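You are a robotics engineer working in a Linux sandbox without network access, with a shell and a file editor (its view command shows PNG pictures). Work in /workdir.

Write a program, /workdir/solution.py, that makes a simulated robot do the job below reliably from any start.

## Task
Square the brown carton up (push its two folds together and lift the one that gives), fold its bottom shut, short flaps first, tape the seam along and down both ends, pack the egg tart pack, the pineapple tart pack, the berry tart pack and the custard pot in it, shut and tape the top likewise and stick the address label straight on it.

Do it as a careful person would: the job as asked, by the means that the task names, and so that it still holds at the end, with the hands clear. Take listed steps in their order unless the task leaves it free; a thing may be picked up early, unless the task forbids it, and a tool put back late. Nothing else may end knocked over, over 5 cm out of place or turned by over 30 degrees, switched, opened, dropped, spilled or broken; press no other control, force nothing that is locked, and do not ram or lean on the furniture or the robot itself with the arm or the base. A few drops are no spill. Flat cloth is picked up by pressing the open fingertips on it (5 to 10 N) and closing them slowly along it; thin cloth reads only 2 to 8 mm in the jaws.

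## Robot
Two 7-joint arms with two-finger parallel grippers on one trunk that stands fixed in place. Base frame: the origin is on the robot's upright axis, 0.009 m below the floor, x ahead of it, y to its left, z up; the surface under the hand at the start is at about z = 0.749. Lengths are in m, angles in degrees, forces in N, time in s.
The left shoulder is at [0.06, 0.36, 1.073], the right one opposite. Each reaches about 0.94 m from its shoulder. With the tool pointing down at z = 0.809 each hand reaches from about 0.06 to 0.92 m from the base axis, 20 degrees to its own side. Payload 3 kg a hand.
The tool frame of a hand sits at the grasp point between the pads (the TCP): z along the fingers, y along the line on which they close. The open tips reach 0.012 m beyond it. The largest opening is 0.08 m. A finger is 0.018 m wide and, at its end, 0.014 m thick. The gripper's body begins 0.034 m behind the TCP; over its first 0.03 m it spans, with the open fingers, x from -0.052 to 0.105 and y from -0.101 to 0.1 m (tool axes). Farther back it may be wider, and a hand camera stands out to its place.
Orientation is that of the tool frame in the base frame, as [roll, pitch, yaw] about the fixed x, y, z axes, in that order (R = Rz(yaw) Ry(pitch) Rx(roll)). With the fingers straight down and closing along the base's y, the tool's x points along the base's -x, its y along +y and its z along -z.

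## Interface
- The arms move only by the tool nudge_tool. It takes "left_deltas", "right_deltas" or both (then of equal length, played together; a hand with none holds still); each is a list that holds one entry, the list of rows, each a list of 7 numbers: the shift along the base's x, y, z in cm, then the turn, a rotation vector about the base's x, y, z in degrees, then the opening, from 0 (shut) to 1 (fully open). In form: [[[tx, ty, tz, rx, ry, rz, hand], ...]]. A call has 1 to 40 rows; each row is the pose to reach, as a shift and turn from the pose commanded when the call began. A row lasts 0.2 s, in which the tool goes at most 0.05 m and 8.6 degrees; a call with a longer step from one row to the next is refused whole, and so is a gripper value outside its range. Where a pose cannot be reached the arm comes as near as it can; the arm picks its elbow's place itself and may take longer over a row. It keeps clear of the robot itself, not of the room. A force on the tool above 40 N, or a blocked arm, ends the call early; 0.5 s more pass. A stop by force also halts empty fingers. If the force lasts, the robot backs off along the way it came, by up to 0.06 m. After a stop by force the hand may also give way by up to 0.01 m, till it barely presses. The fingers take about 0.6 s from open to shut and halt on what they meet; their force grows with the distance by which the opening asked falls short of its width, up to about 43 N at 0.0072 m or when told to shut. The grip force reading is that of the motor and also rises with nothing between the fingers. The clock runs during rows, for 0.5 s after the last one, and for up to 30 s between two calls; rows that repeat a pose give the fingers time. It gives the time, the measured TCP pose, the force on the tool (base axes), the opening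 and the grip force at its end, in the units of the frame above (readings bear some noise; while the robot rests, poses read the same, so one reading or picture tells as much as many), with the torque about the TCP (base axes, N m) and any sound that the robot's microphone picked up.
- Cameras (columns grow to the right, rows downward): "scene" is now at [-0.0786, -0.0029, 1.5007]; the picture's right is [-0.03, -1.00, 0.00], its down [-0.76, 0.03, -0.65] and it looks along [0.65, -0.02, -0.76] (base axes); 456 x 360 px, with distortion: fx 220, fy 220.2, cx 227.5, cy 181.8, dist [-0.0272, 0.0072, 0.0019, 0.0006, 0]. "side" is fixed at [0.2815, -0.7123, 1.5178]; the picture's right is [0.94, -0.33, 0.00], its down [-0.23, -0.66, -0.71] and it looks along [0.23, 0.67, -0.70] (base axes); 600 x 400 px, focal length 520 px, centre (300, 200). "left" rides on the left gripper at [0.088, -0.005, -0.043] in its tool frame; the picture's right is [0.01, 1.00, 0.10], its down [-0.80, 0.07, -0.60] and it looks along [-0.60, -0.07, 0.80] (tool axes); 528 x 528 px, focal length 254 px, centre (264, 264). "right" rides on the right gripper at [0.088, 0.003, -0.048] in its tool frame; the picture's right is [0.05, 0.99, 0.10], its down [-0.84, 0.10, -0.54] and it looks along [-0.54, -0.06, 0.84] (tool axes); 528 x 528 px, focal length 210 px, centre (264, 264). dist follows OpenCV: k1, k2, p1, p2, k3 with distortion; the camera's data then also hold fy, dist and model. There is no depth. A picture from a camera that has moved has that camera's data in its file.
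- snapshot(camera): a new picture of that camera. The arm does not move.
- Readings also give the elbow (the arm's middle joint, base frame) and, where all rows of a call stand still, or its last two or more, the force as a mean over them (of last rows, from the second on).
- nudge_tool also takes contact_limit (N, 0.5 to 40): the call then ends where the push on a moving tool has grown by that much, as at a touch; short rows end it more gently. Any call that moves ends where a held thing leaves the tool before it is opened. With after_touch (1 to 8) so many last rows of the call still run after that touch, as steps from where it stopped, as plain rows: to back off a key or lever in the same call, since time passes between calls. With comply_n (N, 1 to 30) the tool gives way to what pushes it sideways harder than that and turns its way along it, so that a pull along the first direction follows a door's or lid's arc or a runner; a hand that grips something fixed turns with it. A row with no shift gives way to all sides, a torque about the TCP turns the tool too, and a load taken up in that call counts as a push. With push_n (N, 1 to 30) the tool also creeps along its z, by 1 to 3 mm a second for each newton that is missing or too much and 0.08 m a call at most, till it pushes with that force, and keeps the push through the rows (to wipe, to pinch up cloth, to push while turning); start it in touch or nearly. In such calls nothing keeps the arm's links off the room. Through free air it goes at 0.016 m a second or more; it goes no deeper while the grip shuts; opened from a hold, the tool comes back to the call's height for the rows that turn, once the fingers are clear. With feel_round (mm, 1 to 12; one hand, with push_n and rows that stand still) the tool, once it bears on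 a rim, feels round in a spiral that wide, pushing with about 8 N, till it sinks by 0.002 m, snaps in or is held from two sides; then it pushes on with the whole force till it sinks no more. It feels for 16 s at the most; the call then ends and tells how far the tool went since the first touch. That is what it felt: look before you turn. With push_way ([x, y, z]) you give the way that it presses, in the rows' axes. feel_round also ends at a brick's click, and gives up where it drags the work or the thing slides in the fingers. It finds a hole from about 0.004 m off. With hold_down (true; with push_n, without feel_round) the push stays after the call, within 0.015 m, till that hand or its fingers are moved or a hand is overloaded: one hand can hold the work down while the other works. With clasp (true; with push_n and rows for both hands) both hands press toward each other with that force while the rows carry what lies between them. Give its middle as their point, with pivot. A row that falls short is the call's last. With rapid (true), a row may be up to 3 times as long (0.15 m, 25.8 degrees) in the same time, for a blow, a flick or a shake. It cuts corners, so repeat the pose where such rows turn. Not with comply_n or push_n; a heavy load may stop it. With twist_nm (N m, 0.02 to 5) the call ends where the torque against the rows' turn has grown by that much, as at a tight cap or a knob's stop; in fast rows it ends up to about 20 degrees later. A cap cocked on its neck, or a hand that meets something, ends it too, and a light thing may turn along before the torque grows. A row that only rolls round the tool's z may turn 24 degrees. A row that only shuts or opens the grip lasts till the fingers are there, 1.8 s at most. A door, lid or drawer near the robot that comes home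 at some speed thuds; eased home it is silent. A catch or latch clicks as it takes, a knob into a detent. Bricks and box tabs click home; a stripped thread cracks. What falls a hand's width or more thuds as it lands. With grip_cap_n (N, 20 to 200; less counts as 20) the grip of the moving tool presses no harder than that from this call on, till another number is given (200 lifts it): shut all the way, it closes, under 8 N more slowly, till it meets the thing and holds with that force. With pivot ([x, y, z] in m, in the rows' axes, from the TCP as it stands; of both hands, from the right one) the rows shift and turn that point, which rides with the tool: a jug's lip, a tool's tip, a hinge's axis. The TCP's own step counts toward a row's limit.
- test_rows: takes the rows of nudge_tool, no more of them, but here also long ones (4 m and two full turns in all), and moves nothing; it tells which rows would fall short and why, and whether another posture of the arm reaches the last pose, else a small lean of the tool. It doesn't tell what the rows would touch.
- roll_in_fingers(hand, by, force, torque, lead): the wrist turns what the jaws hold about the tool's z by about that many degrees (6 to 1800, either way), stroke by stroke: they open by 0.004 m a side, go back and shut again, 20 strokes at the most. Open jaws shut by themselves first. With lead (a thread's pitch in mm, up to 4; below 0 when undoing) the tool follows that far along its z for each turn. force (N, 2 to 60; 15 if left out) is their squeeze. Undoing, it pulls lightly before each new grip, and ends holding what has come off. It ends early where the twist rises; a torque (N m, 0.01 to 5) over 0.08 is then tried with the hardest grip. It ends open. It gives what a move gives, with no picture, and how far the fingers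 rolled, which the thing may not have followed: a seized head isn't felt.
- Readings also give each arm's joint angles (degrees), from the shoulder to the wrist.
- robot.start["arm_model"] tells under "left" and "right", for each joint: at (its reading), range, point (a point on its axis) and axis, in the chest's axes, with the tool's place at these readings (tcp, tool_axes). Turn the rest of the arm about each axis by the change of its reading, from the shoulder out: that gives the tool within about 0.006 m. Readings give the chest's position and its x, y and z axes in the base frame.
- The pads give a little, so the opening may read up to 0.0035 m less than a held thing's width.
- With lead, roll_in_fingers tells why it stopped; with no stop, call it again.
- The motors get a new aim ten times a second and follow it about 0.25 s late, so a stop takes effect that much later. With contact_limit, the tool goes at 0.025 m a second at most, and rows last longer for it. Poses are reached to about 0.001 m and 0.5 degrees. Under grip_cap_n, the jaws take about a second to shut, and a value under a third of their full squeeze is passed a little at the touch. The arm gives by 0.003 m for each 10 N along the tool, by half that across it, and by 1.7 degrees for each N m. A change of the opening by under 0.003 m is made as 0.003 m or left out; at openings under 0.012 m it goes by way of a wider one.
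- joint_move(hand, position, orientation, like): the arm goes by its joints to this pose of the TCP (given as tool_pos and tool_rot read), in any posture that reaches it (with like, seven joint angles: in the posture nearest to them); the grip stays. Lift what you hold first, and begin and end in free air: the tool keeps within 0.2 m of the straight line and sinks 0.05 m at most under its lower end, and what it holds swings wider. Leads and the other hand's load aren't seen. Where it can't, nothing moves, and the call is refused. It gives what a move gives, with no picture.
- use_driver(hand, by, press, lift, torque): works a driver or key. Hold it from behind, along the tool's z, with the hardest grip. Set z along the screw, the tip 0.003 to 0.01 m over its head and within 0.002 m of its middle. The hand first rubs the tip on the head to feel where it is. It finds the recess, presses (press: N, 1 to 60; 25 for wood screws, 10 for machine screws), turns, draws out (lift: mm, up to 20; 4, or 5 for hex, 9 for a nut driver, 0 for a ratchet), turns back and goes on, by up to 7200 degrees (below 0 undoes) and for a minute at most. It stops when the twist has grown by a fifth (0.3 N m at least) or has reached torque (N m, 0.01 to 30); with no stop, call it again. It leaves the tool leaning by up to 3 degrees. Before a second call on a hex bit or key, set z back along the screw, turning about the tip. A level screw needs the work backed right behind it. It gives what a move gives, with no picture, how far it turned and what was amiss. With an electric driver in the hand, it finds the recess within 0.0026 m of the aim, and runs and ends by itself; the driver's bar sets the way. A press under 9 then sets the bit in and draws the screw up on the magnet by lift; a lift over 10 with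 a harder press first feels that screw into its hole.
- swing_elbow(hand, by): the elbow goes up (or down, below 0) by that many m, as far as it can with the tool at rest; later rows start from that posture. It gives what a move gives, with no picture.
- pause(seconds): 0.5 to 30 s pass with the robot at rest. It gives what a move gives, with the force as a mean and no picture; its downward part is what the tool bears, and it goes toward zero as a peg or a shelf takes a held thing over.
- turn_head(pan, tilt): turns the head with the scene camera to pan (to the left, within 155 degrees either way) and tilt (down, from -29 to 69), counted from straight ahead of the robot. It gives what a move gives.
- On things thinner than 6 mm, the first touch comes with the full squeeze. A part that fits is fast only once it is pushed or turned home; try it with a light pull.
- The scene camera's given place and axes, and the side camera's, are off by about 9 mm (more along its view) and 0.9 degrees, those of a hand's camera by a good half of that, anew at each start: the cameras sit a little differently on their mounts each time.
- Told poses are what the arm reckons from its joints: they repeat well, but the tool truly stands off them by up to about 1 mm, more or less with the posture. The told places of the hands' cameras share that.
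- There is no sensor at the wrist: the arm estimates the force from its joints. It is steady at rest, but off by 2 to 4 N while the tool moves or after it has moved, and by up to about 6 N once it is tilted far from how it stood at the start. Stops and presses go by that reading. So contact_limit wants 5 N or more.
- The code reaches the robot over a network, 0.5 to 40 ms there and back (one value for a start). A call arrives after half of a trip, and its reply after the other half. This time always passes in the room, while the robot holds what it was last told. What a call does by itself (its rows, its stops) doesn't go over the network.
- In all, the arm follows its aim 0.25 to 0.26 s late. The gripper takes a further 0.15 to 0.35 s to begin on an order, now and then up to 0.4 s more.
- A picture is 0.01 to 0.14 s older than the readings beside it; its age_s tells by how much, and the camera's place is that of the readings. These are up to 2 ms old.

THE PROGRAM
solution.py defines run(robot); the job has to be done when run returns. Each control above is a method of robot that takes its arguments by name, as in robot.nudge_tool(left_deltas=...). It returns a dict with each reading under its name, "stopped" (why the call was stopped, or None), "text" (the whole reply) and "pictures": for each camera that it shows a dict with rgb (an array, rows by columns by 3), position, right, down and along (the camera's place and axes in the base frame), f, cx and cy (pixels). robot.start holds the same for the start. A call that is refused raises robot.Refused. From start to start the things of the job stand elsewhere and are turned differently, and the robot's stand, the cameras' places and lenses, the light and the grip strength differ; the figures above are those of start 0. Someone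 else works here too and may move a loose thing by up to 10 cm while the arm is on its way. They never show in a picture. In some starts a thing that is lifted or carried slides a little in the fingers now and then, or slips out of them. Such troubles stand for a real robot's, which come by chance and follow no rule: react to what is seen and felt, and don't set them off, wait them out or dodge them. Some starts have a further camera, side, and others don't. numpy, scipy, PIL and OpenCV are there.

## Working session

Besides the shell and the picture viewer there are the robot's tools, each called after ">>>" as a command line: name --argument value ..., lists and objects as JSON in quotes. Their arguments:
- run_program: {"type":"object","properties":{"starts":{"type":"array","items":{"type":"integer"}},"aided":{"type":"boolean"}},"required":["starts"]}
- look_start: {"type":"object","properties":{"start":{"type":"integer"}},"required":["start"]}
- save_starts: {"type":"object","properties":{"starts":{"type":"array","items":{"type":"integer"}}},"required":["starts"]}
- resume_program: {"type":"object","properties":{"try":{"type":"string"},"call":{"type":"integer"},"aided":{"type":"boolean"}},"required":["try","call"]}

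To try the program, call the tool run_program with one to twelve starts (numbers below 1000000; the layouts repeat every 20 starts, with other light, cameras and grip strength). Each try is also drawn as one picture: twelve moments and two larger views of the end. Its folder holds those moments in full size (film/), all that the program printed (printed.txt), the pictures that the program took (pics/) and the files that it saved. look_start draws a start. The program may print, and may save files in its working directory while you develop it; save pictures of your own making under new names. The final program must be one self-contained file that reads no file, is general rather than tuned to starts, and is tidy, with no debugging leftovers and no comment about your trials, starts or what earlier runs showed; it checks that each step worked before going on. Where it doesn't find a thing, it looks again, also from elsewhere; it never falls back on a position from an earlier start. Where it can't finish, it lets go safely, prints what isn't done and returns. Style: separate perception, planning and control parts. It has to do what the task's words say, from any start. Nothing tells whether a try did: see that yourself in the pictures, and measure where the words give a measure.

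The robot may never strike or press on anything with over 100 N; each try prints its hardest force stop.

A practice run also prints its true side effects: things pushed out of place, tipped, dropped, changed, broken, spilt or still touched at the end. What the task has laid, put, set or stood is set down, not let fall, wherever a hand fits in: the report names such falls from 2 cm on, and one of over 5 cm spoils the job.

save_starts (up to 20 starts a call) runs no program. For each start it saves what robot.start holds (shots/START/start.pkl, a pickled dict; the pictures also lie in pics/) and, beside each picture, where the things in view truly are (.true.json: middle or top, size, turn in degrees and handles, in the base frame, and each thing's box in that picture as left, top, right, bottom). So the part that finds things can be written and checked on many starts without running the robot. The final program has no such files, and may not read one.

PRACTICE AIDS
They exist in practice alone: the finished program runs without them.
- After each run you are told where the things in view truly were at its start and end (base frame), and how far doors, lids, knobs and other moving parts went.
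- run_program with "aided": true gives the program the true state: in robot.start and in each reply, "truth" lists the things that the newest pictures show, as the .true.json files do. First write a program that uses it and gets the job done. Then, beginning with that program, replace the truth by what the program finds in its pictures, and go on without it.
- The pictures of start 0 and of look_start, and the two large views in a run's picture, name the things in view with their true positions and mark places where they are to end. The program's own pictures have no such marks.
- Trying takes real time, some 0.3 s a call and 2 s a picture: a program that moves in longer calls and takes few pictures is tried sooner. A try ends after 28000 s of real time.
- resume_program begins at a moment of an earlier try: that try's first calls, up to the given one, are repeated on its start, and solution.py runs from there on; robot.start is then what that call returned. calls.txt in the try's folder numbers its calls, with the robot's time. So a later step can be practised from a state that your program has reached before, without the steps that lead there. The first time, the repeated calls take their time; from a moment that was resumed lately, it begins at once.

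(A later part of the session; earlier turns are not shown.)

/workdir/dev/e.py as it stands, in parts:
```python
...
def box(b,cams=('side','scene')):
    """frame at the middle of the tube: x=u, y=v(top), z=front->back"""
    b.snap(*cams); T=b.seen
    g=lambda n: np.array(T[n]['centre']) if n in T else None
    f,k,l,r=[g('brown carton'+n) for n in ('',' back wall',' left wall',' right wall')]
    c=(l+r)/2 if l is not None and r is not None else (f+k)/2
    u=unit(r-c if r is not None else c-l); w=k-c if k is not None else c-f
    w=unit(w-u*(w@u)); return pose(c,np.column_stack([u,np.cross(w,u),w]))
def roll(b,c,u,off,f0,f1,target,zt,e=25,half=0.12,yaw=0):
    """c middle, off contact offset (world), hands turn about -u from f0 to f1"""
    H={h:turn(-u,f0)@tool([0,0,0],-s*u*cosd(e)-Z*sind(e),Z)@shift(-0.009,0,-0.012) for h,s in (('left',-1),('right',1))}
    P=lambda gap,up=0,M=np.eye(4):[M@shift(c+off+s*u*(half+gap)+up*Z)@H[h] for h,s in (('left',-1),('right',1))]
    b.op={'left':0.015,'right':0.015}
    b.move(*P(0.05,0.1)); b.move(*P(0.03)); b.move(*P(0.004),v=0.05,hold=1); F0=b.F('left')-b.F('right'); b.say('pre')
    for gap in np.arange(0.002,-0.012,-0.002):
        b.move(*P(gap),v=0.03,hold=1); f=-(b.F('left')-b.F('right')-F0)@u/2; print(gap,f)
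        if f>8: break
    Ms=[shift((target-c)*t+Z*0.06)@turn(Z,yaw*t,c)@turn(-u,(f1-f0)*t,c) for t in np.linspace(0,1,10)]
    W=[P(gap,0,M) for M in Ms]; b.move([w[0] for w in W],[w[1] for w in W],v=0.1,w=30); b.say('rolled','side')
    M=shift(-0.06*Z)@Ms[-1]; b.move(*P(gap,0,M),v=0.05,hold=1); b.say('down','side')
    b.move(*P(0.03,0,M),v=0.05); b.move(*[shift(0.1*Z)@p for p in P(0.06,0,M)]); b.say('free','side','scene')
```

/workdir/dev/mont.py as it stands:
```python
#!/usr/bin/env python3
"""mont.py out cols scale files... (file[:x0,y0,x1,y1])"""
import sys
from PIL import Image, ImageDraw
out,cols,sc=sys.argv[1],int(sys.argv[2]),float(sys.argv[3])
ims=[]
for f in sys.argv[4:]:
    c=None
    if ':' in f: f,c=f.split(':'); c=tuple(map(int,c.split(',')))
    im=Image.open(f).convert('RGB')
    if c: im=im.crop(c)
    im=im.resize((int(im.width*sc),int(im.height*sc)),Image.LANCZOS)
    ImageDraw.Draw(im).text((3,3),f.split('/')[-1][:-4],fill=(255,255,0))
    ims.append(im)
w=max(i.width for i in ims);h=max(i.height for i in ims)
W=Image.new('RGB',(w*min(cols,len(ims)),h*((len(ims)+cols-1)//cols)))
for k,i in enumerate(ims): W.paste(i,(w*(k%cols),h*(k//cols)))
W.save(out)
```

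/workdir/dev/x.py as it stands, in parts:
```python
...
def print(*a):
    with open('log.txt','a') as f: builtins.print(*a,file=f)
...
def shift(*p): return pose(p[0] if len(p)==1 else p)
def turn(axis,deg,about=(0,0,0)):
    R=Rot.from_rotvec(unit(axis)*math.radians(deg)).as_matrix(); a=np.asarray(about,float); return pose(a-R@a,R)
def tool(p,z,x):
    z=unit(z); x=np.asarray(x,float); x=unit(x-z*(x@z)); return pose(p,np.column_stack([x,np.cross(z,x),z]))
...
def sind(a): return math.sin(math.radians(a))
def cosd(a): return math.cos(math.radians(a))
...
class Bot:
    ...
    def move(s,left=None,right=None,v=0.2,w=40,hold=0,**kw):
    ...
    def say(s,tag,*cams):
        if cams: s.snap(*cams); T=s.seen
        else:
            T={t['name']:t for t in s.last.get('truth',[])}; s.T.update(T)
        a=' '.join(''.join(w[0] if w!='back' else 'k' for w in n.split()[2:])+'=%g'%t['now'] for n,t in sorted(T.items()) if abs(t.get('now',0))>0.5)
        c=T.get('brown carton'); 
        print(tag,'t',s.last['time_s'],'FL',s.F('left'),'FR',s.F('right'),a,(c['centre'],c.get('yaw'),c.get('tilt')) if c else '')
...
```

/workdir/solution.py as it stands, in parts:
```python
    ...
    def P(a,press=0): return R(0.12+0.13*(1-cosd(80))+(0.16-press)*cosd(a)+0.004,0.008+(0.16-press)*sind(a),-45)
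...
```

>>> resume_program --try "013_start4" --call 15 --aided true

```text
start 4: the program ran to its end; ended at 54 s after 19 calls; force stops 0; side effects: none; picture: runs/016_start4/film.png
truly, at the start (base frame, m): brown carton middle [0.45, 0.073, 0.744], turned -92.0 degrees; egg tart pack middle [0.281, 0.254, 0.759], turned 102.0 degrees; brown carton inside top [0.405, 0.074, 0.825], turned -92.0 degrees; pineapple tart pack middle [0.394, 0.292, 0.759], turned 51.0 degrees; berry tart pack middle [0.653, 0.063, 0.759], turned -141.0 degrees; custard pot middle [0.586, 0.25, 0.77], turned -138.0 degrees; address label middle [0.822, -0.248, 0.817], turned -107.0 degrees; brown carton back wall middle [0.445, -0.087, 0.753], turned to 178.0 degrees (shut 90.0, open 0.0); brown carton back top flap middle [0.536, -0.09, 0.753], turned to 0.0 degrees (shut 90.0, open 0.0); brown carton right wall middle [0.443, -0.127, 0.746], turned to 2.0 degrees (shut 90.0, open 0.0); brown carton back bottom flap middle [0.353, -0.084, 0.753], turned to 0.0 degrees (shut 90.0, open 0.0); brown carton right bottom flap middle [0.356, -0.124, 0.746], turned to -0.0 degrees (shut 90.0, open 0.0); brown carton front top flap middle [0.541, 0.07, 0.744], turned to 0.0 degrees (shut 90.0, open 0.0); brown carton left top flap middle [0.539, 0.11, 0.75], turned to 0.0 degrees (shut 90.0, open 0.0); brown carton left wall middle [0.451, 0.113, 0.75], turned to 2.0 degrees (shut 90.0, open 0.0); folded white t-shirt middle [0.446, 0.533, 0.791], turned -87.0 degrees
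truly, at the end (base frame, m): brown carton middle [0.46, 0.043, 0.744], turned -73.0 degrees; egg tart pack middle [0.281, 0.254, 0.759], turned 102.0 degrees; pineapple tart pack middle [0.394, 0.292, 0.759], turned 51.0 degrees; berry tart pack middle [0.668, 0.065, 0.759], turned -139.0 degrees; custard pot middle [0.586, 0.25, 0.77], turned -138.0 degrees; address label middle [0.822, -0.248, 0.817], turned -107.0 degrees; brown carton left top flap middle [0.519, 0.145, 0.815], turned to -1.1 degrees (shut 90.0, open 0.0); brown carton left wall middle [0.436, 0.119, 0.815], turned to 58.2 degrees (shut 90.0, open 0.0); brown carton right wall middle [0.508, -0.113, 0.813], turned to 58.2 degrees (shut 90.0, open 0.0); brown carton right bottom flap middle [0.424, -0.139, 0.813], turned to 1.0 degrees (shut 90.0, open 0.0); brown carton back wall middle [0.485, -0.037, 0.883], turned to 121.8 degrees (shut 90.0, open 0.0); brown carton back bottom flap middle [0.397, -0.064, 0.883], turned to 0.1 degrees (shut 90.0, open 0.0); brown carton back top flap middle [0.572, -0.01, 0.883], turned to 0.1 degrees (shut 90.0, open 0.0); red tape gun middle [0.501, -0.306, 0.771], turned 5.0 degrees; brown carton right top flap middle [0.592, -0.087, 0.812], turned to 0.0 degrees (shut 90.0, open 0.0); brown carton left bottom flap middle [0.353, 0.093, 0.815], turned to 0.0 degrees (shut 90.0, open 0.0)
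truly, parts that move: brown carton back wall turns from 90 (shut) to 0 (open) degrees: 178 at the start, 45 to 178 on the way, 121.8 at the end; brown carton back top flap turns from 90 (shut) to 0 (open) degrees: 0 at the start, 0 to 0.1 on the way, 0.1 at the end; brown carton right wall turns from 90 (shut) to 0 (open) degrees: 2 at the start, 2 to 135 on the way, 58.2 at the end; brown carton back bottom flap turns from 90 (shut) to 0 (open) degrees: 0 at the start, 0 to 0.1 on the way, 0.1 at the end; brown carton right bottom flap turns from 90 (shut) to 0 (open) degrees: -0 at the start, -0 to 1.1 on the way, 1 at the end; brown carton front top flap turns from 90 (shut) to 0 (open) degrees: 0 at the start, 0 to 5.3 on the way, 1 at the end; brown carton left top flap turns from 90 (shut) to 0 (open) degrees: 0 at the start, -2.4 to 0 on the way, -1.1 at the end; brown carton left wall turns from 90 (shut) to 0 (open) degrees: 2 at the start, 2 to 135 on the way, 58.2 at the end
```

```bash
cd /workdir && d=$(dev/last); cat $d/log.txt | cut -c1-200; python3 dev/mont.py v/a.png 3 0.9 $(ls $d/pics/*side.png | tail -4|head -3); tail -2 $d/calls.txt
```

```text
rel t 35.6 FL [-0.4 -2.2  1.4] FR [ 0.3 -2.8  1.5] kw=90.5 lw=89.5 rw=89.5 ([0.446, -0.025, 0.744], -92.0, 0)
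[[-0.0328  0.9995  0.0004  0.446 ]
 [-0.9995 -0.0328 -0.     -0.026 ]
 [ 0.     -0.0004  1.      0.826 ]
 [ 0.      0.      0.      1.    ]]
pre t 43.3 FL [-1.8 -0.4  2.7] FR [ 1.6 -3.   2.8] kw=90.4 lw=89.6 rw=89.6 ([0.446, -0.025, 0.744], -92.0, 0)
0.002 4.086328819548974
0.0 8.728916113130376
rolled t 49.9 FL [-0.7 -2.4  1.7] FR [ 1.2 -3.1  4.3] kw=113.2 lw=66.8 rw=66.8 ([0.43, 0.016, 0.824], -78.0, 36)
down t 51.9 FL [ 2.2 -3.4  3.6] FR [ 1.7 -3.9  2.2] kw=142.3 ftf=5.3 ltf=-2.4 lw=37.7 rbf=1.1 rw=37.7 ([0.442, 0.075, 0.809], -77.0, 32)
free t 54.2 FL [ 0.3 -2.  -1.3] FR [ 2.7 -3.7  2.5] kw=121.8 ltf=-1.1 lw=58.2 rbf=1 rw=58.2 ([0.46, 0.043, 0.744], -73.0, 0)
[[ 0.2964  0.955   0.0102  0.472 ]
 [-0.955   0.2965 -0.0055  0.003 ]
 [-0.0082 -0.0081  0.9999  0.814 ]
 [ 0.      0.      0.      1.    ]]
33 54.3 s snapshot
34 54.3 s snapshot
```

View /workdir/v/a.png

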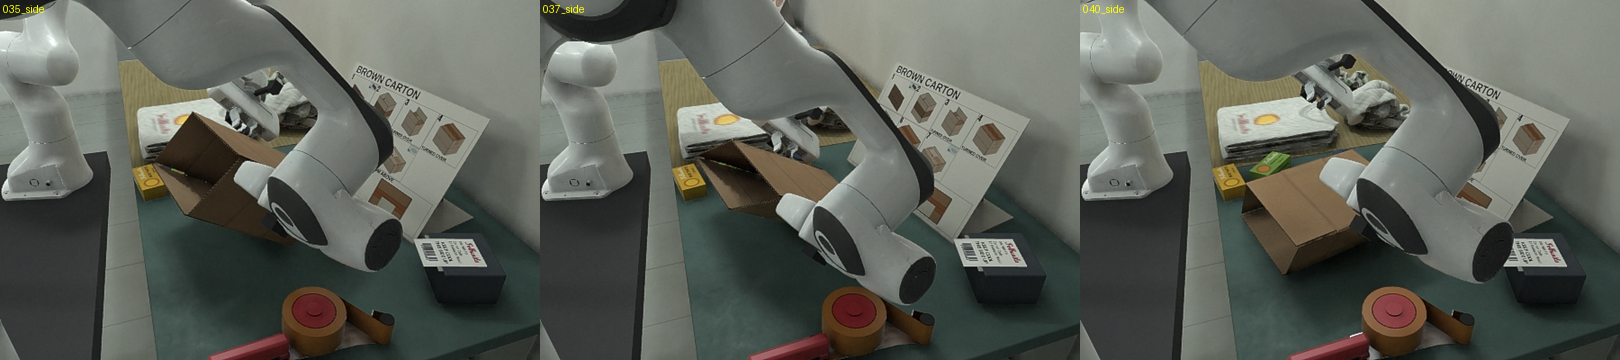

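```bash
cd /workdir && python3 - <<'E'
s=open('dev/e.py').read()
s=s.replace("""    W=[P(gap,0,M) for M in Ms]; b.move([w[0] for w in W],[w[1] for w in W],v=0.1,w=30); b.say('rolled','side')""","""    for M in Ms: b.move(*P(gap,0,M),v=0.05,w=20,hold=1); b.say('rolled')""").replace("if f>8","if f>12")
open('dev/e.py','w').write(s)
E
```

```text
(no output)
```

>>> resume_program --try "013_start4" --call 15 --aided true

```text
start 4: the program ran to its end; ended at 64 s after 28 calls; force stops 0; side effects: none; picture: runs/017_start4/film.png
truly, at the start (base frame, m): brown carton middle [0.45, 0.073, 0.744], turned -92.0 degrees; egg tart pack middle [0.281, 0.254, 0.759], turned 102.0 degrees; brown carton inside top [0.405, 0.074, 0.825], turned -92.0 degrees; pineapple tart pack middle [0.394, 0.292, 0.759], turned 51.0 degrees; berry tart pack middle [0.653, 0.063, 0.759], turned -141.0 degrees; custard pot middle [0.586, 0.25, 0.77], turned -138.0 degrees; address label middle [0.822, -0.248, 0.817], turned -107.0 degrees; brown carton back wall middle [0.445, -0.087, 0.753], turned to 178.0 degrees (shut 90.0, open 0.0); brown carton back top flap middle [0.536, -0.09, 0.753], turned to 0.0 degrees (shut 90.0, open 0.0); brown carton right wall middle [0.443, -0.127, 0.746], turned to 2.0 degrees (shut 90.0, open 0.0); brown carton back bottom flap middle [0.353, -0.084, 0.753], turned to 0.0 degrees (shut 90.0, open 0.0); brown carton right bottom flap middle [0.356, -0.124, 0.746], turned to -0.0 degrees (shut 90.0, open 0.0); brown carton front top flap middle [0.541, 0.07, 0.744], turned to 0.0 degrees (shut 90.0, open 0.0); brown carton left top flap middle [0.539, 0.11, 0.75], turned to 0.0 degrees (shut 90.0, open 0.0); brown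 carton left wall middle [0.451, 0.113, 0.75], turned to 2.0 degrees (shut 90.0, open 0.0); folded white t-shirt middle [0.446, 0.533, 0.791], turned -87.0 degrees
truly, at the end (base frame, m): brown carton middle [0.453, 0.028, 0.744], turned -68.0 degrees; egg tart pack middle [0.281, 0.254, 0.759], turned 102.0 degrees; pineapple tart pack middle [0.394, 0.292, 0.759], turned 51.0 degrees; berry tart pack middle [0.653, 0.063, 0.759], turned -141.0 degrees; custard pot middle [0.586, 0.25, 0.77], turned -138.0 degrees; address label middle [0.822, -0.248, 0.817], turned -107.0 degrees; brown carton left top flap middle [0.502, 0.14, 0.817], turned to 0.3 degrees (shut 90.0, open 0.0); brown carton right bottom flap middle [0.432, -0.151, 0.816], turned to 1.1 degrees (shut 90.0, open 0.0); brown carton right wall middle [0.513, -0.119, 0.816], turned to 62.3 degrees (shut 90.0, open 0.0); brown carton back bottom flap middle [0.396, -0.075, 0.889], turned to 0.1 degrees (shut 90.0, open 0.0); brown carton back wall middle [0.481, -0.04, 0.889], turned to 117.7 degrees (shut 90.0, open 0.0); brown carton left wall middle [0.421, 0.107, 0.817], turned to 62.3 degrees (shut 90.0, open 0.0); brown carton back top flap middle [0.566, -0.006, 0.889], turned to 0.0 degrees (shut 90.0, open 0.0); red tape gun middle [0.501, -0.306, 0.771], turned 5.0 degrees; brown carton right top flap middle [0.594, -0.086, 0.815], turned to 0.0 degrees (shut 90.0, open 0.0); brown carton left bottom flap middle [0.34, 0.074, 0.817], turned to 0.0 degrees (shut 90.0, open 0.0)
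truly, parts that move: brown carton back wall turns from 90 (shut) to 0 (open) degrees: 178 at the start, 45 to 178 on the way, 117.7 at the end; brown carton back top flap turns from 90 (shut) to 0 (open) degrees: 0 at the start, 0 to 0 on the way, 0 at the end; brown carton right wall turns from 90 (shut) to 0 (open) degrees: 2 at the start, 2 to 135 on the way, 62.3 at the end; brown carton back bottom flap turns from 90 (shut) to 0 (open) degrees: 0 at the start, 0 to 0.1 on the way, 0.1 at the end; brown carton right bottom flap turns from 90 (shut) to 0 (open) degrees: -0 at the start, -0 to 1.7 on the way, 1.1 at the end; brown carton front top flap turns from 90 (shut) to 0 (open) degrees: 0 at the start, 0 to 4.3 on the way, 4.3 at the end; brown carton left top flap turns from 90 (shut) to 0 (open) degrees: 0 at the start, -0.8 to 0.3 on the way, 0.3 at the end; brown carton left wall turns from 90 (shut) to 0 (open) degrees: 2 at the start, 2 to 135 on the way, 62.3 at the end
```

```bash
cd /workdir && d=$(dev/last); cat $d/log.txt | cut -c1-200; tail -2 $d/calls.txt
```

```text
rel t 35.6 FL [-0.4 -2.2  1.4] FR [ 0.3 -2.8  1.5] kw=90.5 lw=89.5 rw=89.5 ([0.446, -0.025, 0.744], -92.0, 0)
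[[-0.0328  0.9995  0.0004  0.446 ]
 [-0.9995 -0.0328 -0.     -0.026 ]
 [ 0.     -0.0004  1.      0.826 ]
 [ 0.      0.      0.      1.    ]]
pre t 43.1 FL [-2.6 -0.4  1.1] FR [ 1.9 -3.6  3.2] kw=90.3 lw=89.7 rw=89.7 ([0.446, -0.025, 0.744], -92.0, 0)
0.002 3.9609863357095603
0.0 8.681400661740271
-0.002 12.29421343122924
rolled t 47.9 FL [-1.1 -1.8 -0.4] FR [ 1.5 -4.1  2.3] kw=110.7 lw=69.3 rw=69.3 ([0.437, -0.006, 0.779], -88.0, 13)
rolled t 49.2 FL [-0.1 -0.6  0.8] FR [ 1.8 -3.4  2. ] kw=112.7 lw=67.3 rw=67.3 ([0.431, 0.003, 0.787], -81.0, 14)
rolled t 50.5 FL [-0.4  0.3  0.3] FR [ 2.  -3.7  3.6] kw=112.9 lw=67.1 rw=67.1 ([0.427, 0.008, 0.793], -80.0, 17)
rolled t 51.9 FL [ 1.8 -3.1  0.8] FR [ 1.9 -3.3  2.3] kw=113.5 lw=66.5 rw=66.5 ([0.423, 0.013, 0.801], -80.0, 21)
rolled t 53.2 FL [ 0.4 -1.9  0.6] FR [ 0.7 -3.8  3.6] kw=114.5 lw=65.5 rw=65.5 ([0.415, 0.018, 0.811], -79.0, 27)
rolled t 54.5 FL [ 0.4 -2.2 -0.9] FR [ 1.7 -5.   2.8] kw=114.7 lw=65.3 rw=65.3 ([0.413, 0.022, 0.819], -79.0, 32)
rolled t 55.9 FL [ 0.  -3.3  2.7] FR [ 0.8 -3.7  3.5] kw=114.3 lw=65.7 rbf=0.6 rw=65.7 ([0.406, 0.02, 0.829], -77.0, 40)
rolled t 57.2 FL [-0.2 -1.9  1.3] FR [ 0.1 -3.1  2.1] kw=114.2 lw=65.8 rbf=0.9 rw=65.8 ([0.41, 0.019, 0.831], -76.0, 41)
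rolled t 58.5 FL [-0.5 -1.9  2.6] FR [ 1.9 -2.8  1.7] kw=114.3 lw=65.7 rbf=0.9 rw=65.7 ([0.414, 0.018, 0.832], -75.0, 42)
rolled t 59.9 FL [ 2.1 -2.9  4.3] FR [ 1.2 -4.8  2.3] kw=115.2 lw=64.8 rbf=1.7 rw=64.8 ([0.417, 0.017, 0.834], -74.0, 43)
down t 61.8 FL [-0.2 -1.8  2.9] FR [ 1.1 -2.6  2.9] kw=131.1 ftf=4.3 ltf=-0.8 lw=48.9 rbf=1.3 rw=48.9 ([0.408, 0.04, 0.821], -73.0, 39)
free t 64.3 FL [ 2.3 -1.6 -1.2] FR [ 2.2 -2.6  3.9] kw=117.7 lw=62.3 rbf=1.1 rw=62.3 ([0.453, 0.028, 0.744], -68.0, 0)
[[ 0.377   0.9262  0.0034  0.467 ]
 [-0.9262  0.377  -0.003  -0.006 ]
 [-0.0041 -0.002   1.      0.8165]
 [ 0.      0.      0.      1.    ]]
42 64.4 s snapshot
43 64.5 s snapshot
```

```bash
cd /workdir && d=$(dev/last); sed -n 16,28p $d/calls.txt | tr '\n' ';'; ls $d/film; cat > solution.py <<'E'
import sys; sys.path.insert(0,'/workdir/dev')
from e import *
def run(robot):
    b=Bot(robot); zt=0.7422
    u=np.array([-0.0328,-0.9995,0]); b.say('pre','side','left','right')
    b.move(shift(u*0.005)@b.cmd['left'],shift(-u*0.005)@b.cmd['right'],v=0.02,hold=1); b.say('sq','left','right','scene')
    for i in range(2): b.last=robot.pause(seconds=3); b.say('wait')
    for i in range(8):
        b.move(shift(Z*0.004)@b.cmd['left'],shift(Z*0.004)@b.cmd['right'],v=0.02); b.say('up')
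    b.say('end','left','right','scene')
E
```

```text
16 29.7 s pause;17 35.6 s nudge_tool;18 35.7 s snapshot;19 35.7 s snapshot;20 40.7 s nudge_tool;21 41.8 s nudge_tool;22 43.1 s nudge_tool;23 44.1 s nudge_tool;24 45.0 s nudge_tool;25 45.9 s nudge_tool;26 47.9 s nudge_tool;27 49.2 s nudge_tool;28 50.5 s nudge_tool;00_24s.png
01_30s.png
02_36s.png
03_36s.png
04_42s.png
05_48s.png
06_53s.png
07_59s.png
08_64s.png
09_64s.png
10_64s.png
11_64s.png
```

>>> resume_program --try "017_start4" --call 22 --aided true

```text
start 4: the program ran to its end; ended at 58 s after 20 calls; force stops 0; side effects: order carton right is still touched; order carton left is still touched; picture: runs/018_start4/film.png
truly, at the start (base frame, m): brown carton middle [0.45, 0.073, 0.744], turned -92.0 degrees; egg tart pack middle [0.281, 0.254, 0.759], turned 102.0 degrees; brown carton inside top [0.405, 0.074, 0.825], turned -92.0 degrees; pineapple tart pack middle [0.394, 0.292, 0.759], turned 51.0 degrees; berry tart pack middle [0.653, 0.063, 0.759], turned -141.0 degrees; custard pot middle [0.586, 0.25, 0.77], turned -138.0 degrees; address label middle [0.822, -0.248, 0.817], turned -107.0 degrees; brown carton back wall middle [0.445, -0.087, 0.753], turned to 178.0 degrees (shut 90.0, open 0.0); brown carton back top flap middle [0.536, -0.09, 0.753], turned to 0.0 degrees (shut 90.0, open 0.0); brown carton right wall middle [0.443, -0.127, 0.746], turned to 2.0 degrees (shut 90.0, open 0.0); brown carton back bottom flap middle [0.353, -0.084, 0.753], turned to 0.0 degrees (shut 90.0, open 0.0); brown carton right bottom flap middle [0.356, -0.124, 0.746], turned to -0.0 degrees (shut 90.0, open 0.0); brown carton front top flap middle [0.541, 0.07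, 0.744], turned to 0.0 degrees (shut 90.0, open 0.0); brown carton left top flap middle [0.539, 0.11, 0.75], turned to 0.0 degrees (shut 90.0, open 0.0); brown carton left wall middle [0.451, 0.113, 0.75], turned to 2.0 degrees (shut 90.0, open 0.0); folded white t-shirt middle [0.446, 0.533, 0.791], turned -87.0 degrees
truly, at the end (base frame, m): brown carton middle [0.438, -0.005, 0.761], turned -89.0 degrees; egg tart pack middle [0.281, 0.254, 0.759], turned 102.0 degrees; pineapple tart pack middle [0.394, 0.292, 0.759], turned 51.0 degrees; berry tart pack middle [0.653, 0.063, 0.759], turned -141.0 degrees; address label middle [0.822, -0.248, 0.817], turned -107.0 degrees; brown carton right wall middle [0.441, -0.138, 0.858], turned to 72.8 degrees (shut 90.0, open 0.0); brown carton left wall middle [0.436, 0.104, 0.825], turned to 72.8 degrees (shut 90.0, open 0.0); brown carton right bottom flap middle [0.354, -0.14, 0.858], turned to 0.0 degrees (shut 90.0, open 0.0); brown carton left bottom flap middle [0.348, 0.102, 0.825], turned to 0.0 degrees (shut 90.0, open 0.0); brown carton left top flap middle [0.523, 0.106, 0.825], turned to -0.0 degrees (shut 90.0, open 0.0); brown carton right top flap middle [0.529, -0.136, 0.858], turned to 0.0 degrees (shut 90.0, open 0.0); brown carton back wall middle [0.439, -0.029, 0.922], turned to 107.2 degrees (shut 90.0, open 0.0); brown carton back bottom flap middle [0.348, -0.031, 0.922], turned to 0.0 degrees (shut 90.0, open 0.0); brown carton back top flap middle [0.53, -0.027, 0.922], turned to 0.0 degrees (shut 90.0, open 0.0); brown carton front bottom flap middle [0.347, -0.007, 0.761], turned to 0.1 degrees (shut 90.0, open 0.0); brown carton front top flap middle [0.53, -0.003, 0.761], turned to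 0.0 degrees (shut 90.0, open 0.0)
truly, parts that move: brown carton back wall turns from 90 (shut) to 0 (open) degrees: 178 at the start, 45 to 178 on the way, 107.2 at the end; brown carton back top flap turns from 90 (shut) to 0 (open) degrees: 0 at the start, 0 to 0 on the way, 0 at the end; brown carton right wall turns from 90 (shut) to 0 (open) degrees: 2 at the start, 2 to 135 on the way, 72.8 at the end; brown carton back bottom flap turns from 90 (shut) to 0 (open) degrees: 0 at the start, 0 to 0 on the way, 0 at the end; brown carton right bottom flap turns from 90 (shut) to 0 (open) degrees: -0 at the start, -0 to -0 on the way, 0 at the end; brown carton front top flap turns from 90 (shut) to 0 (open) degrees: 0 at the start, 0 to 0 on the way, 0 at the end; brown carton left top flap turns from 90 (shut) to 0 (open) degrees: 0 at the start, 0 to 0 on the way, -0 at the end; brown carton left wall turns from 90 (shut) to 0 (open) degrees: 2 at the start, 2 to 135 on the way, 72.8 at the end
```

```bash
cd /workdir && d=$(dev/last); cat $d/log.txt | cut -c1-200; ls $d/pics/*.png | tr '\n' ' '; python3 dev/mont.py v/a.png 4 0.8 $(ls $d/pics/*{left,right}.png | sort | tail -4)
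```

```text
pre t 43.1 FL [-2.6 -0.4  1.1] FR [ 1.9 -3.6  3.2] kw=90.3 lw=89.7 rw=89.7 ([0.445, -0.025, 0.744], -92.0, 0)
sq t 44.4 FL [-1.  11.1  1.9] FR [  0.7 -14.3   4.3] kw=90.4 lw=89.6 rw=89.6 ([0.446, -0.025, 0.744], -92.0, 0)
wait t 48.0 FL [-1.2 11.2  1.9] FR [  0.8 -14.4   4.4] kw=90.4 lw=89.6 rw=89.6 ([0.446, -0.025, 0.744], -92.0, 0)
wait t 51.5 FL [-1.3 11.3  1.9] FR [  1.  -14.3   4.3] kw=90.4 lw=89.6 rw=89.6 ([0.446, -0.025, 0.744], -92.0, 0)
up t 52.3 FL [ 0.8 10.6  1.2] FR [  1.4 -14.6   2.9] kw=91.6 lw=88.4 rw=88.4 ([0.445, -0.025, 0.745], -92.0, 1)
up t 53.0 FL [1.8 7.  0.8] FR [  1.3 -14.4   3.5] kw=93.4 lw=86.6 rw=86.6 ([0.444, -0.023, 0.748], -91.0, 2)
up t 53.7 FL [ 1.4 10.   3.9] FR [  2.2 -14.7   3.2] kw=94.9 lw=85.1 rw=85.1 ([0.444, -0.022, 0.75], -91.0, 3)
up t 54.5 FL [0.6 7.7 1.3] FR [  1.7 -15.2   3.6] kw=96.6 lw=83.4 rw=83.4 ([0.443, -0.02, 0.752], -90.0, 4)
up t 55.2 FL [-0.2  7.3  1.6] FR [  2.1 -14.1   4.3] kw=98.3 lw=81.7 rw=81.7 ([0.442, -0.018, 0.754], -90.0, 5)
up t 55.9 FL [0.6 5.4 2.5] FR [  2.4 -13.5   4.5] kw=100 lw=80 rw=80 ([0.442, -0.017, 0.756], -90.0, 6)
up t 56.7 FL [0.1 3.7 0.9] FR [  1.5 -11.3   3.6] kw=104.1 lw=75.9 rw=75.9 ([0.439, -0.01, 0.759], -89.0, 7)
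up t 57.4 FL [-0.4  0.9 -1.7] FR [ 1.3 -8.3  2.8] kw=107.1 lw=72.9 rw=72.9 ([0.438, -0.005, 0.761], -89.0, 8)
end t 57.4 FL [-0.4  0.9 -1.7] FR [ 1.3 -8.3  2.8] kw=107.2 lw=72.8 rw=72.8 ([0.438, -0.005, 0.761], -89.0, 8)
/workdir/runs/018_start4/pics/032_side.png /workdir/runs/018_start4/pics/033_left.png /workdir/runs/018_start4/pics/034_right.png /workdir/runs/018_start4/pics/036_left.png /workdir/runs/018_start4/pics/037_right.png /workdir/runs/018_start4/pics/038_scene.png /workdir/runs/018_start4/pics/051_left.png /workdir/runs/018_start4/pics/052_right.png /workdir/runs/018_start4/pics/053_scene.png 
```

View /workdir/v/a.png

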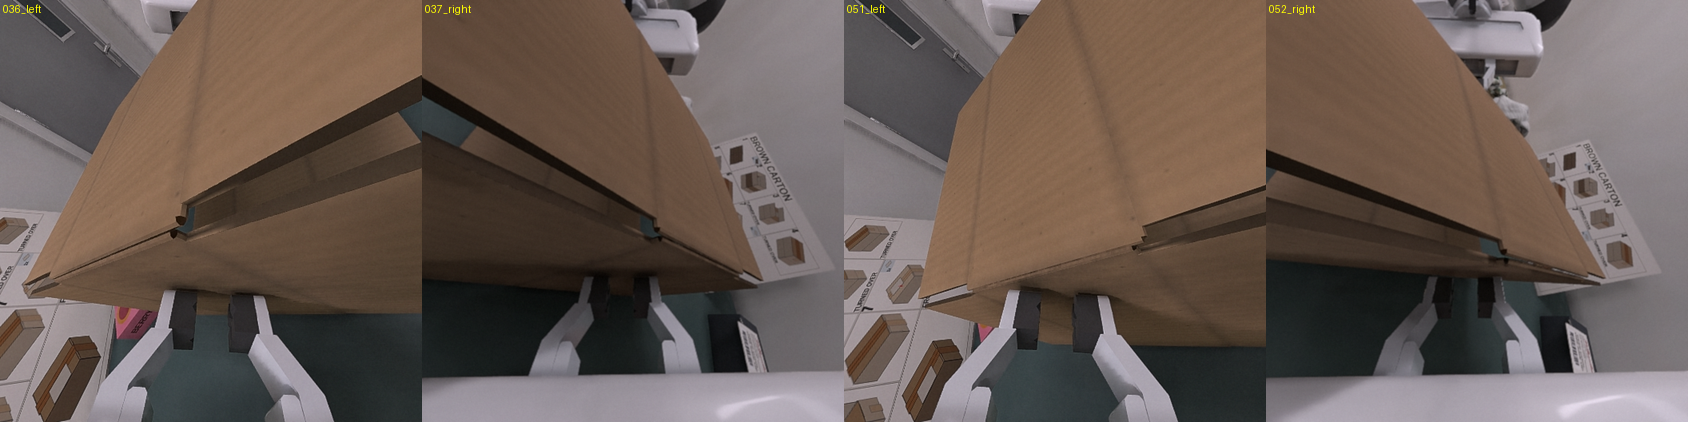

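```bash
cd /workdir && cat > solution.py <<'E'
import sys; sys.path.insert(0,'/workdir/dev')
from e import *
def run(robot):
    b=Bot(robot); zt=0.7422
    for e,f0,op in ((25,-45,0.015),(25,0,0.015),(25,0,0.0),(0,0,0.05),(0,-45,0.05),(10,-45,0.05),(25,-45,0.05)):
        B=box(b); c=B[:3,3]; u=B[:3,0]; off=0.03*Z
        print('----',e,f0,op)
        H={h:turn(-u,f0)@tool([0,0,0],-s*u*cosd(e)-Z*sind(e),Z)@shift(-0.009*(e>0),0,-0.012) for h,s in (('left',-1),('right',1))}
        P=lambda gap,up=0,M=np.eye(4):[M@shift(c+off+s*u*(0.124+gap)+up*Z)@H[h] for h,s in (('left',-1),('right',1))]
        b.op={'left':op,'right':op}
        b.move(*P(0.01)); b.move(*P(-0.005),v=0.03,hold=2); b.say('sq')
        b.move(*P(-0.005,-0.005),v=0.01,hold=2); b.say('dn')
        b.move(*P(0.003,-0.005),v=0.03); b.move(*P(0.003),v=0.03); b.move(*P(-0.005),v=0.03)
        b.move(*P(-0.005,0.012),v=0.02,hold=2); b.say('up')
        b.move(*P(-0.005,0.0),v=0.02,hold=1)
        b.move(*P(0.01),v=0.03)
E
```

```text
(no output)
```

>>> resume_program --try "017_start4" --call 22 --aided true

```text
start 4: the program ran to its end; ended at 120 s after 77 calls; force stops 0; side effects: none; picture: runs/019_start4/film.png
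truly, at the start (base frame, m): brown carton middle [0.45, 0.073, 0.744], turned -92.0 degrees; egg tart pack middle [0.281, 0.254, 0.759], turned 102.0 degrees; brown carton inside top [0.405, 0.074, 0.825], turned -92.0 degrees; pineapple tart pack middle [0.394, 0.292, 0.759], turned 51.0 degrees; berry tart pack middle [0.653, 0.063, 0.759], turned -141.0 degrees; custard pot middle [0.586, 0.25, 0.77], turned -138.0 degrees; address label middle [0.822, -0.248, 0.817], turned -107.0 degrees; brown carton back wall middle [0.445, -0.087, 0.753], turned to 178.0 degrees (shut 90.0, open 0.0); brown carton back top flap middle [0.536, -0.09, 0.753], turned to 0.0 degrees (shut 90.0, open 0.0); brown carton right wall middle [0.443, -0.127, 0.746], turned to 2.0 degrees (shut 90.0, open 0.0); brown carton back bottom flap middle [0.353, -0.084, 0.753], turned to 0.0 degrees (shut 90.0, open 0.0); brown carton right bottom flap middle [0.356, -0.124, 0.746], turned to -0.0 degrees (shut 90.0, open 0.0); brown carton front top flap middle [0.541, 0.07, 0.744], turned to 0.0 degrees (shut 90.0, open 0.0); brown carton left top flap middle [0.539, 0.11, 0.75], turned to 0.0 degrees (shut 90.0, open 0.0); brown carton left wall middle [0.451, 0.113, 0.75], turned to 2.0 degrees (shut 90.0, open 0.0); folded white t-shirt middle [0.446, 0.533, 0.791], turned -87.0 degrees
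truly, at the end (base frame, m): brown carton middle [0.451, -0.024, 0.744], turned -91.0 degrees; egg tart pack middle [0.281, 0.254, 0.759], turned 102.0 degrees; pineapple tart pack middle [0.394, 0.292, 0.759], turned 51.0 degrees; berry tart pack middle [0.653, 0.063, 0.759], turned -141.0 degrees; address label middle [0.822, -0.248, 0.817], turned -107.0 degrees; brown carton left wall middle [0.452, 0.097, 0.826], turned to 89.7 degrees (shut 90.0, open 0.0); brown carton right wall middle [0.45, -0.147, 0.826], turned to 89.7 degrees (shut 90.0, open 0.0); brown carton left top flap middle [0.54, 0.096, 0.826], turned to -0.0 degrees (shut 90.0, open 0.0); brown carton right top flap middle [0.537, -0.148, 0.825], turned to -0.0 degrees (shut 90.0, open 0.0); brown carton right bottom flap middle [0.362, -0.146, 0.825], turned to -0.0 degrees (shut 90.0, open 0.0); brown carton left bottom flap middle [0.365, 0.098, 0.826], turned to -0.0 degrees (shut 90.0, open 0.0); brown carton back wall middle [0.451, -0.025, 0.907], turned to 90.3 degrees (shut 90.0, open 0.0); red tape gun middle [0.501, -0.306, 0.771], turned 5.0 degrees; brown carton back top flap middle [0.542, -0.026, 0.907], turned to 0.0 degrees (shut 90.0, open 0.0); brown carton back bottom flap middle [0.36, -0.024, 0.907], turned to 0.0 degrees (shut 90.0, open 0.0); brown carton front top flap middle [0.542, -0.025, 0.744], turned to 0.1 degrees (shut 90.0, open 0.0)
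truly, parts that move: brown carton back wall turns from 90 (shut) to 0 (open) degrees: 178 at the start, 89.7 to 178 on the way, 90.3 at the end; brown carton back top flap turns from 90 (shut) to 0 (open) degrees: 0 at the start, 0 to 0 on the way, 0 at the end; brown carton right wall turns from 90 (shut) to 0 (open) degrees: 2 at the start, 2 to 90.3 on the way, 89.7 at the end; brown carton back bottom flap turns from 90 (shut) to 0 (open) degrees: 0 at the start, 0 to 0 on the way, 0 at the end; brown carton right bottom flap turns from 90 (shut) to 0 (open) degrees: -0 at the start, -0 to -0 on the way, -0 at the end; brown carton front top flap turns from 90 (shut) to 0 (open) degrees: 0 at the start, 0 to 0.1 on the way, 0.1 at the end; brown carton left top flap turns from 90 (shut) to 0 (open) degrees: 0 at the start, 0 to 0 on the way, -0 at the end; brown carton left wall turns from 90 (shut) to 0 (open) degrees: 2 at the start, 2 to 90.3 on the way, 89.7 at the end
```

```bash
cd /workdir && d=$(dev/last); cat $d/log.txt | cut -c1-200
```

```text
---- 25 -45 0.015
sq t 45.5 FL [0.6 7.4 1.5] FR [  1.2 -13.1   3.6] kw=90.5 lw=89.5 rw=89.5 ([0.446, -0.025, 0.744], -92.0, 0)
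dn t 47.0 FL [2.4 8.7 1.4] FR [ -1.7 -12.5  10. ] kw=90.4 lw=89.6 rw=89.6 ([0.446, -0.025, 0.744], -92.0, 0)
up t 51.1 FL [1.4 9.4 1.7] FR [  1.7 -13.3   2.2] kw=92.7 lw=87.3 rw=87.3 ([0.448, -0.023, 0.746], -91.0, 1)
---- 25 0 0.015
sq t 57.0 FL [-0.8  7.7  0.9] FR [  0.8 -14.6   2.6] kw=91.3 lw=88.7 rw=88.7 ([0.448, -0.022, 0.744], -91.0, 0)
dn t 58.5 FL [0.8 8.7 2.1] FR [  1.4 -13.8   2.4] kw=91.6 lw=88.4 rw=88.4 ([0.448, -0.022, 0.744], -91.0, 0)
up t 62.6 FL [1.5 7.3 1. ] FR [  0.3 -13.1   0.7] kw=91.6 lw=88.4 rw=88.4 ([0.448, -0.022, 0.744], -91.0, 0)
---- 25 0 0.0
sq t 67.9 FL [ 0.2 11.1  1.6] FR [  0.  -13.6   2.3] kw=91.4 lw=88.6 rw=88.6 ([0.448, -0.021, 0.744], -91.0, 0)
dn t 69.5 FL [0.6 9.8 1.6] FR [ -0.6 -12.4   3. ] kw=91.6 lw=88.4 rw=88.4 ([0.448, -0.021, 0.744], -91.0, 0)
up t 73.6 FL [0.3 9.  1. ] FR [  0.2 -12.9   1.8] kw=91.4 lw=88.6 rw=88.6 ([0.448, -0.021, 0.744], -91.0, 0)
---- 0 0 0.05
sq t 79.0 FL [-1.2 10.   4.3] FR [  2.2 -14.4   5.9] kw=90.8 lw=89.2 rw=89.2 ([0.449, -0.021, 0.744], -91.0, 0)
dn t 80.5 FL [ 0.3 11.1 14. ] FR [  2.2 -15.2  13.8] kw=91 lw=89 rw=89 ([0.449, -0.021, 0.744], -91.0, 0)
up t 84.7 FL [1.1 6.7 1.3] FR [  1.8 -15.3   4. ] kw=90.1 lw=89.9 rw=89.9 ([0.45, -0.022, 0.755], -91.0, 0)
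---- 0 -45 0.05
sq t 90.5 FL [-0.8  9.6  4.4] FR [ -0.8 -15.    6.3] kw=89.8 lw=90.2 rw=90.2 ([0.45, -0.023, 0.744], -91.0, 0)
dn t 92.0 FL [-0.3  9.5 11.1] FR [ -2.7 -17.4  16.1] kw=89.8 lw=90.3 rw=90.3 ([0.45, -0.023, 0.744], -91.0, 0)
up t 96.2 FL [2.3 8.5 0. ] FR [  0.6 -15.3   3.2] kw=90 lw=90.1 rw=90 ([0.451, -0.023, 0.755], -91.0, 0)
---- 10 -45 0.05
sq t 101.2 FL [-1.9  9.   3.5] FR [ -0.5 -15.    5.1] kw=89.9 lw=90.2 rw=90.2 ([0.451, -0.024, 0.744], -91.0, 0)
dn t 102.7 FL [-2.3 11.7 10.4] FR [ -1.3 -17.4  12.9] kw=89.8 lw=90.2 rw=90.2 ([0.451, -0.024, 0.744], -91.0, 0)
up t 106.8 FL [-0.3  8.2 -1.5] FR [  1.8 -12.7   1.3] kw=89.8 lw=90.3 rw=90.2 ([0.452, -0.024, 0.755], -91.0, 0)
---- 25 -45 0.05
sq t 112.0 FL [-0.1  8.9  3.4] FR [  2.4 -13.9   2.1] kw=90.3 lw=89.7 rw=89.7 ([0.451, -0.025, 0.744], -91.0, 0)
dn t 113.5 FL [-0.5  9.7  1.7] FR [  2.2 -14.3   3.1] kw=90.3 lw=89.7 rw=89.7 ([0.451, -0.025, 0.744], -91.0, 0)
up t 117.6 FL [0.  9.3 1.2] FR [  2.6 -14.7   1.1] kw=90.4 lw=89.6 rw=89.6 ([0.451, -0.024, 0.744], -91.0, 0)
```

```bash
cd /workdir
python3 - <<'E'
s=open('dev/e.py').read()
s=s.replace("""    for M in Ms: b.move(*P(gap,0,M),v=0.05,w=20,hold=1); b.say('rolled')""","""    W=[P(gap,0,M) for M in Ms]; b.move([w[0] for w in W],[w[1] for w in W],v=0.1,w=30); b.say('rolled','side')""").replace("if f>12","if f>10").replace("e=25,half=0.12","e=8,half=0.1237").replace("'left':0.015,'right':0.015","'left':0.04,'right':0.04").replace("np.arange(0.002,","np.arange(-0.002,")
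open('dev/e.py','w').write(s)
E
cat > solution.py <<'E'
import sys; sys.path.insert(0,'/workdir/dev')
from e import *
def run(robot):
    b=Bot(robot); zt=0.7422
    B=box(b)
    c=B[:3,3]; u=B[:3,0]
    roll(b,c,u,0.04*Z-0.0*B[:3,1],-45,45,np.array([0.47,-0.02,zt+0.1315]),zt)
    B=box(b); print(B)
    for n,t in b.seen.items():
        if 'carton' in n: print(n,t['centre'],t.get('size'))
    c=B[:3,3]; u=B[:3,0]; w=B[:3,2]
    b.op={'left':0.0,'right':0.0}
    b.move(tool(c-0.25*u+0.25*Z,-Z,-X),tool(c+0.25*u+0.25*Z,-Z,-X))
    b.say('end','side','scene')
E
```

```text
(no output)
```

>>> resume_program --try "017_start4" --call 22 --aided true

```text
start 4: the program crashed; ended at 58 s after 17 calls; force stops 0; side effects: none; picture: runs/020_start4/film.png
truly, at the start (base frame, m): brown carton middle [0.45, 0.073, 0.744], turned -92.0 degrees; egg tart pack middle [0.281, 0.254, 0.759], turned 102.0 degrees; brown carton inside top [0.405, 0.074, 0.825], turned -92.0 degrees; pineapple tart pack middle [0.394, 0.292, 0.759], turned 51.0 degrees; berry tart pack middle [0.653, 0.063, 0.759], turned -141.0 degrees; custard pot middle [0.586, 0.25, 0.77], turned -138.0 degrees; address label middle [0.822, -0.248, 0.817], turned -107.0 degrees; brown carton back wall middle [0.445, -0.087, 0.753], turned to 178.0 degrees (shut 90.0, open 0.0); brown carton back top flap middle [0.536, -0.09, 0.753], turned to 0.0 degrees (shut 90.0, open 0.0); brown carton right wall middle [0.443, -0.127, 0.746], turned to 2.0 degrees (shut 90.0, open 0.0); brown carton back bottom flap middle [0.353, -0.084, 0.753], turned to 0.0 degrees (shut 90.0, open 0.0); brown carton right bottom flap middle [0.356, -0.124, 0.746], turned to -0.0 degrees (shut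 90.0, open 0.0); brown carton front top flap middle [0.541, 0.07, 0.744], turned to 0.0 degrees (shut 90.0, open 0.0); brown carton left top flap middle [0.539, 0.11, 0.75], turned to 0.0 degrees (shut 90.0, open 0.0); brown carton left wall middle [0.451, 0.113, 0.75], turned to 2.0 degrees (shut 90.0, open 0.0); folded white t-shirt middle [0.446, 0.533, 0.791], turned -87.0 degrees
truly, at the end (base frame, m): brown carton middle [0.388, -0.017, 0.873], turned -92.0 degrees; egg tart pack middle [0.281, 0.254, 0.759], turned 102.0 degrees; brown carton inside top [0.469, -0.02, 0.918], turned -92.0 degrees; pineapple tart pack middle [0.394, 0.292, 0.759], turned 51.0 degrees; berry tart pack middle [0.653, 0.063, 0.759], turned -141.0 degrees; custard pot middle [0.586, 0.25, 0.77], turned -138.0 degrees; address label middle [0.822, -0.248, 0.817], turned -107.0 degrees; brown carton left bottom flap middle [0.475, 0.102, 0.961], turned to -0.0 degrees (shut 90.0, open 0.0); brown carton right bottom flap middle [0.464, -0.142, 0.961], turned to 0.0 degrees (shut 90.0, open 0.0); brown carton left wall middle [0.475, 0.102, 0.873], turned to 90.4 degrees (shut 90.0, open 0.0); brown carton right wall middle [0.465, -0.142, 0.873], turned to 90.4 degrees (shut 90.0, open 0.0); brown carton left top flap middle [0.475, 0.102, 0.786], turned to -0.0 degrees (shut 90.0, open 0.0); brown carton right top flap middle [0.464, -0.142, 0.786], turned to 0.0 degrees (shut 90.0, open 0.0); brown carton back bottom flap middle [0.551, -0.023, 0.965], turned to 0.0 degrees (shut 90.0, open 0.0); red tape gun middle [0.499, -0.312, 0.771], turned 2.0 degrees; brown carton back wall middle [0.551, -0.023, 0.873], turned to 89.6 degrees (shut 90.0, open 0.0)
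truly, parts that move: brown carton back wall turns from 90 (shut) to 0 (open) degrees: 178 at the start, 89.6 to 178 on the way, 89.6 at the end; brown carton back top flap turns from 90 (shut) to 0 (open) degrees: 0 at the start, 0 to 0 on the way, 0 at the end; brown carton right wall turns from 90 (shut) to 0 (open) degrees: 2 at the start, 2 to 90.4 on the way, 90.4 at the end; brown carton back bottom flap turns from 90 (shut) to 0 (open) degrees: 0 at the start, 0 to 0 on the way, 0 at the end; brown carton right bottom flap turns from 90 (shut) to 0 (open) degrees: -0 at the start, -0 to -0 on the way, 0 at the end; brown carton front top flap turns from 90 (shut) to 0 (open) degrees: 0 at the start, 0 to 0.1 on the way, 0.1 at the end; brown carton left top flap turns from 90 (shut) to 0 (open) degrees: 0 at the start, 0 to 0 on the way, -0 at the end; brown carton left wall turns from 90 (shut) to 0 (open) degrees: 2 at the start, 2 to 90.4 on the way, 90.4 at the end
Traceback (most recent call last):
  File "solution.py", line 10, in run
    if 'carton' in n: print(n,t['centre'],t.get('size'))
                              ~^^^^^^^^^^
KeyError: 'centre'
```

```bash
cd /workdir && d=$(dev/last); cat $d/log.txt | cut -c1-200;  python3 dev/mont.py v/a.png 2 1 $(ls $d/pics/*side.png | tail -2); tail -2 $d/calls.txt
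```

```text
pre t 47.0 FL [ 2.6 -1.5  0.5] FR [ 1.1 -1.7  4. ] kw=90.6 lw=89.4 rw=89.4 ([0.445, -0.025, 0.744], -92.0, 0)
-0.002 6.689857637160858
-0.004 11.856685444340142
rolled t 53.6 FL [0.9 8.7 3.1] FR [  0.4 -13.1   5.3] kw=89.6 lw=90.4 rw=90.4 ([0.388, -0.017, 0.933], -92.0, 90)
down t 55.6 FL [0.9 6.9 2.6] FR [  1.7 -13.5   5.1] kw=89.6 lw=90.4 rw=90.4 ([0.388, -0.017, 0.874], -92.0, 90)
free t 58.1 FL [ 0.4 -4.   1.9] FR [ 2.3 -2.3  2.4] kw=89.6 lw=90.4 rw=90.4 ([0.388, -0.017, 0.873], -92.0, 90)
[[-0.0409  0.      0.9992  0.47  ]
 [-0.9992 -0.     -0.0409 -0.02  ]
 [ 0.     -1.      0.      0.873 ]
 [ 0.      0.      0.      1.    ]]
brown carton [0.388, -0.017, 0.873] [0.24, 0.101, 0.004]
38 58.2 s snapshot
39 58.2 s snapshot
```

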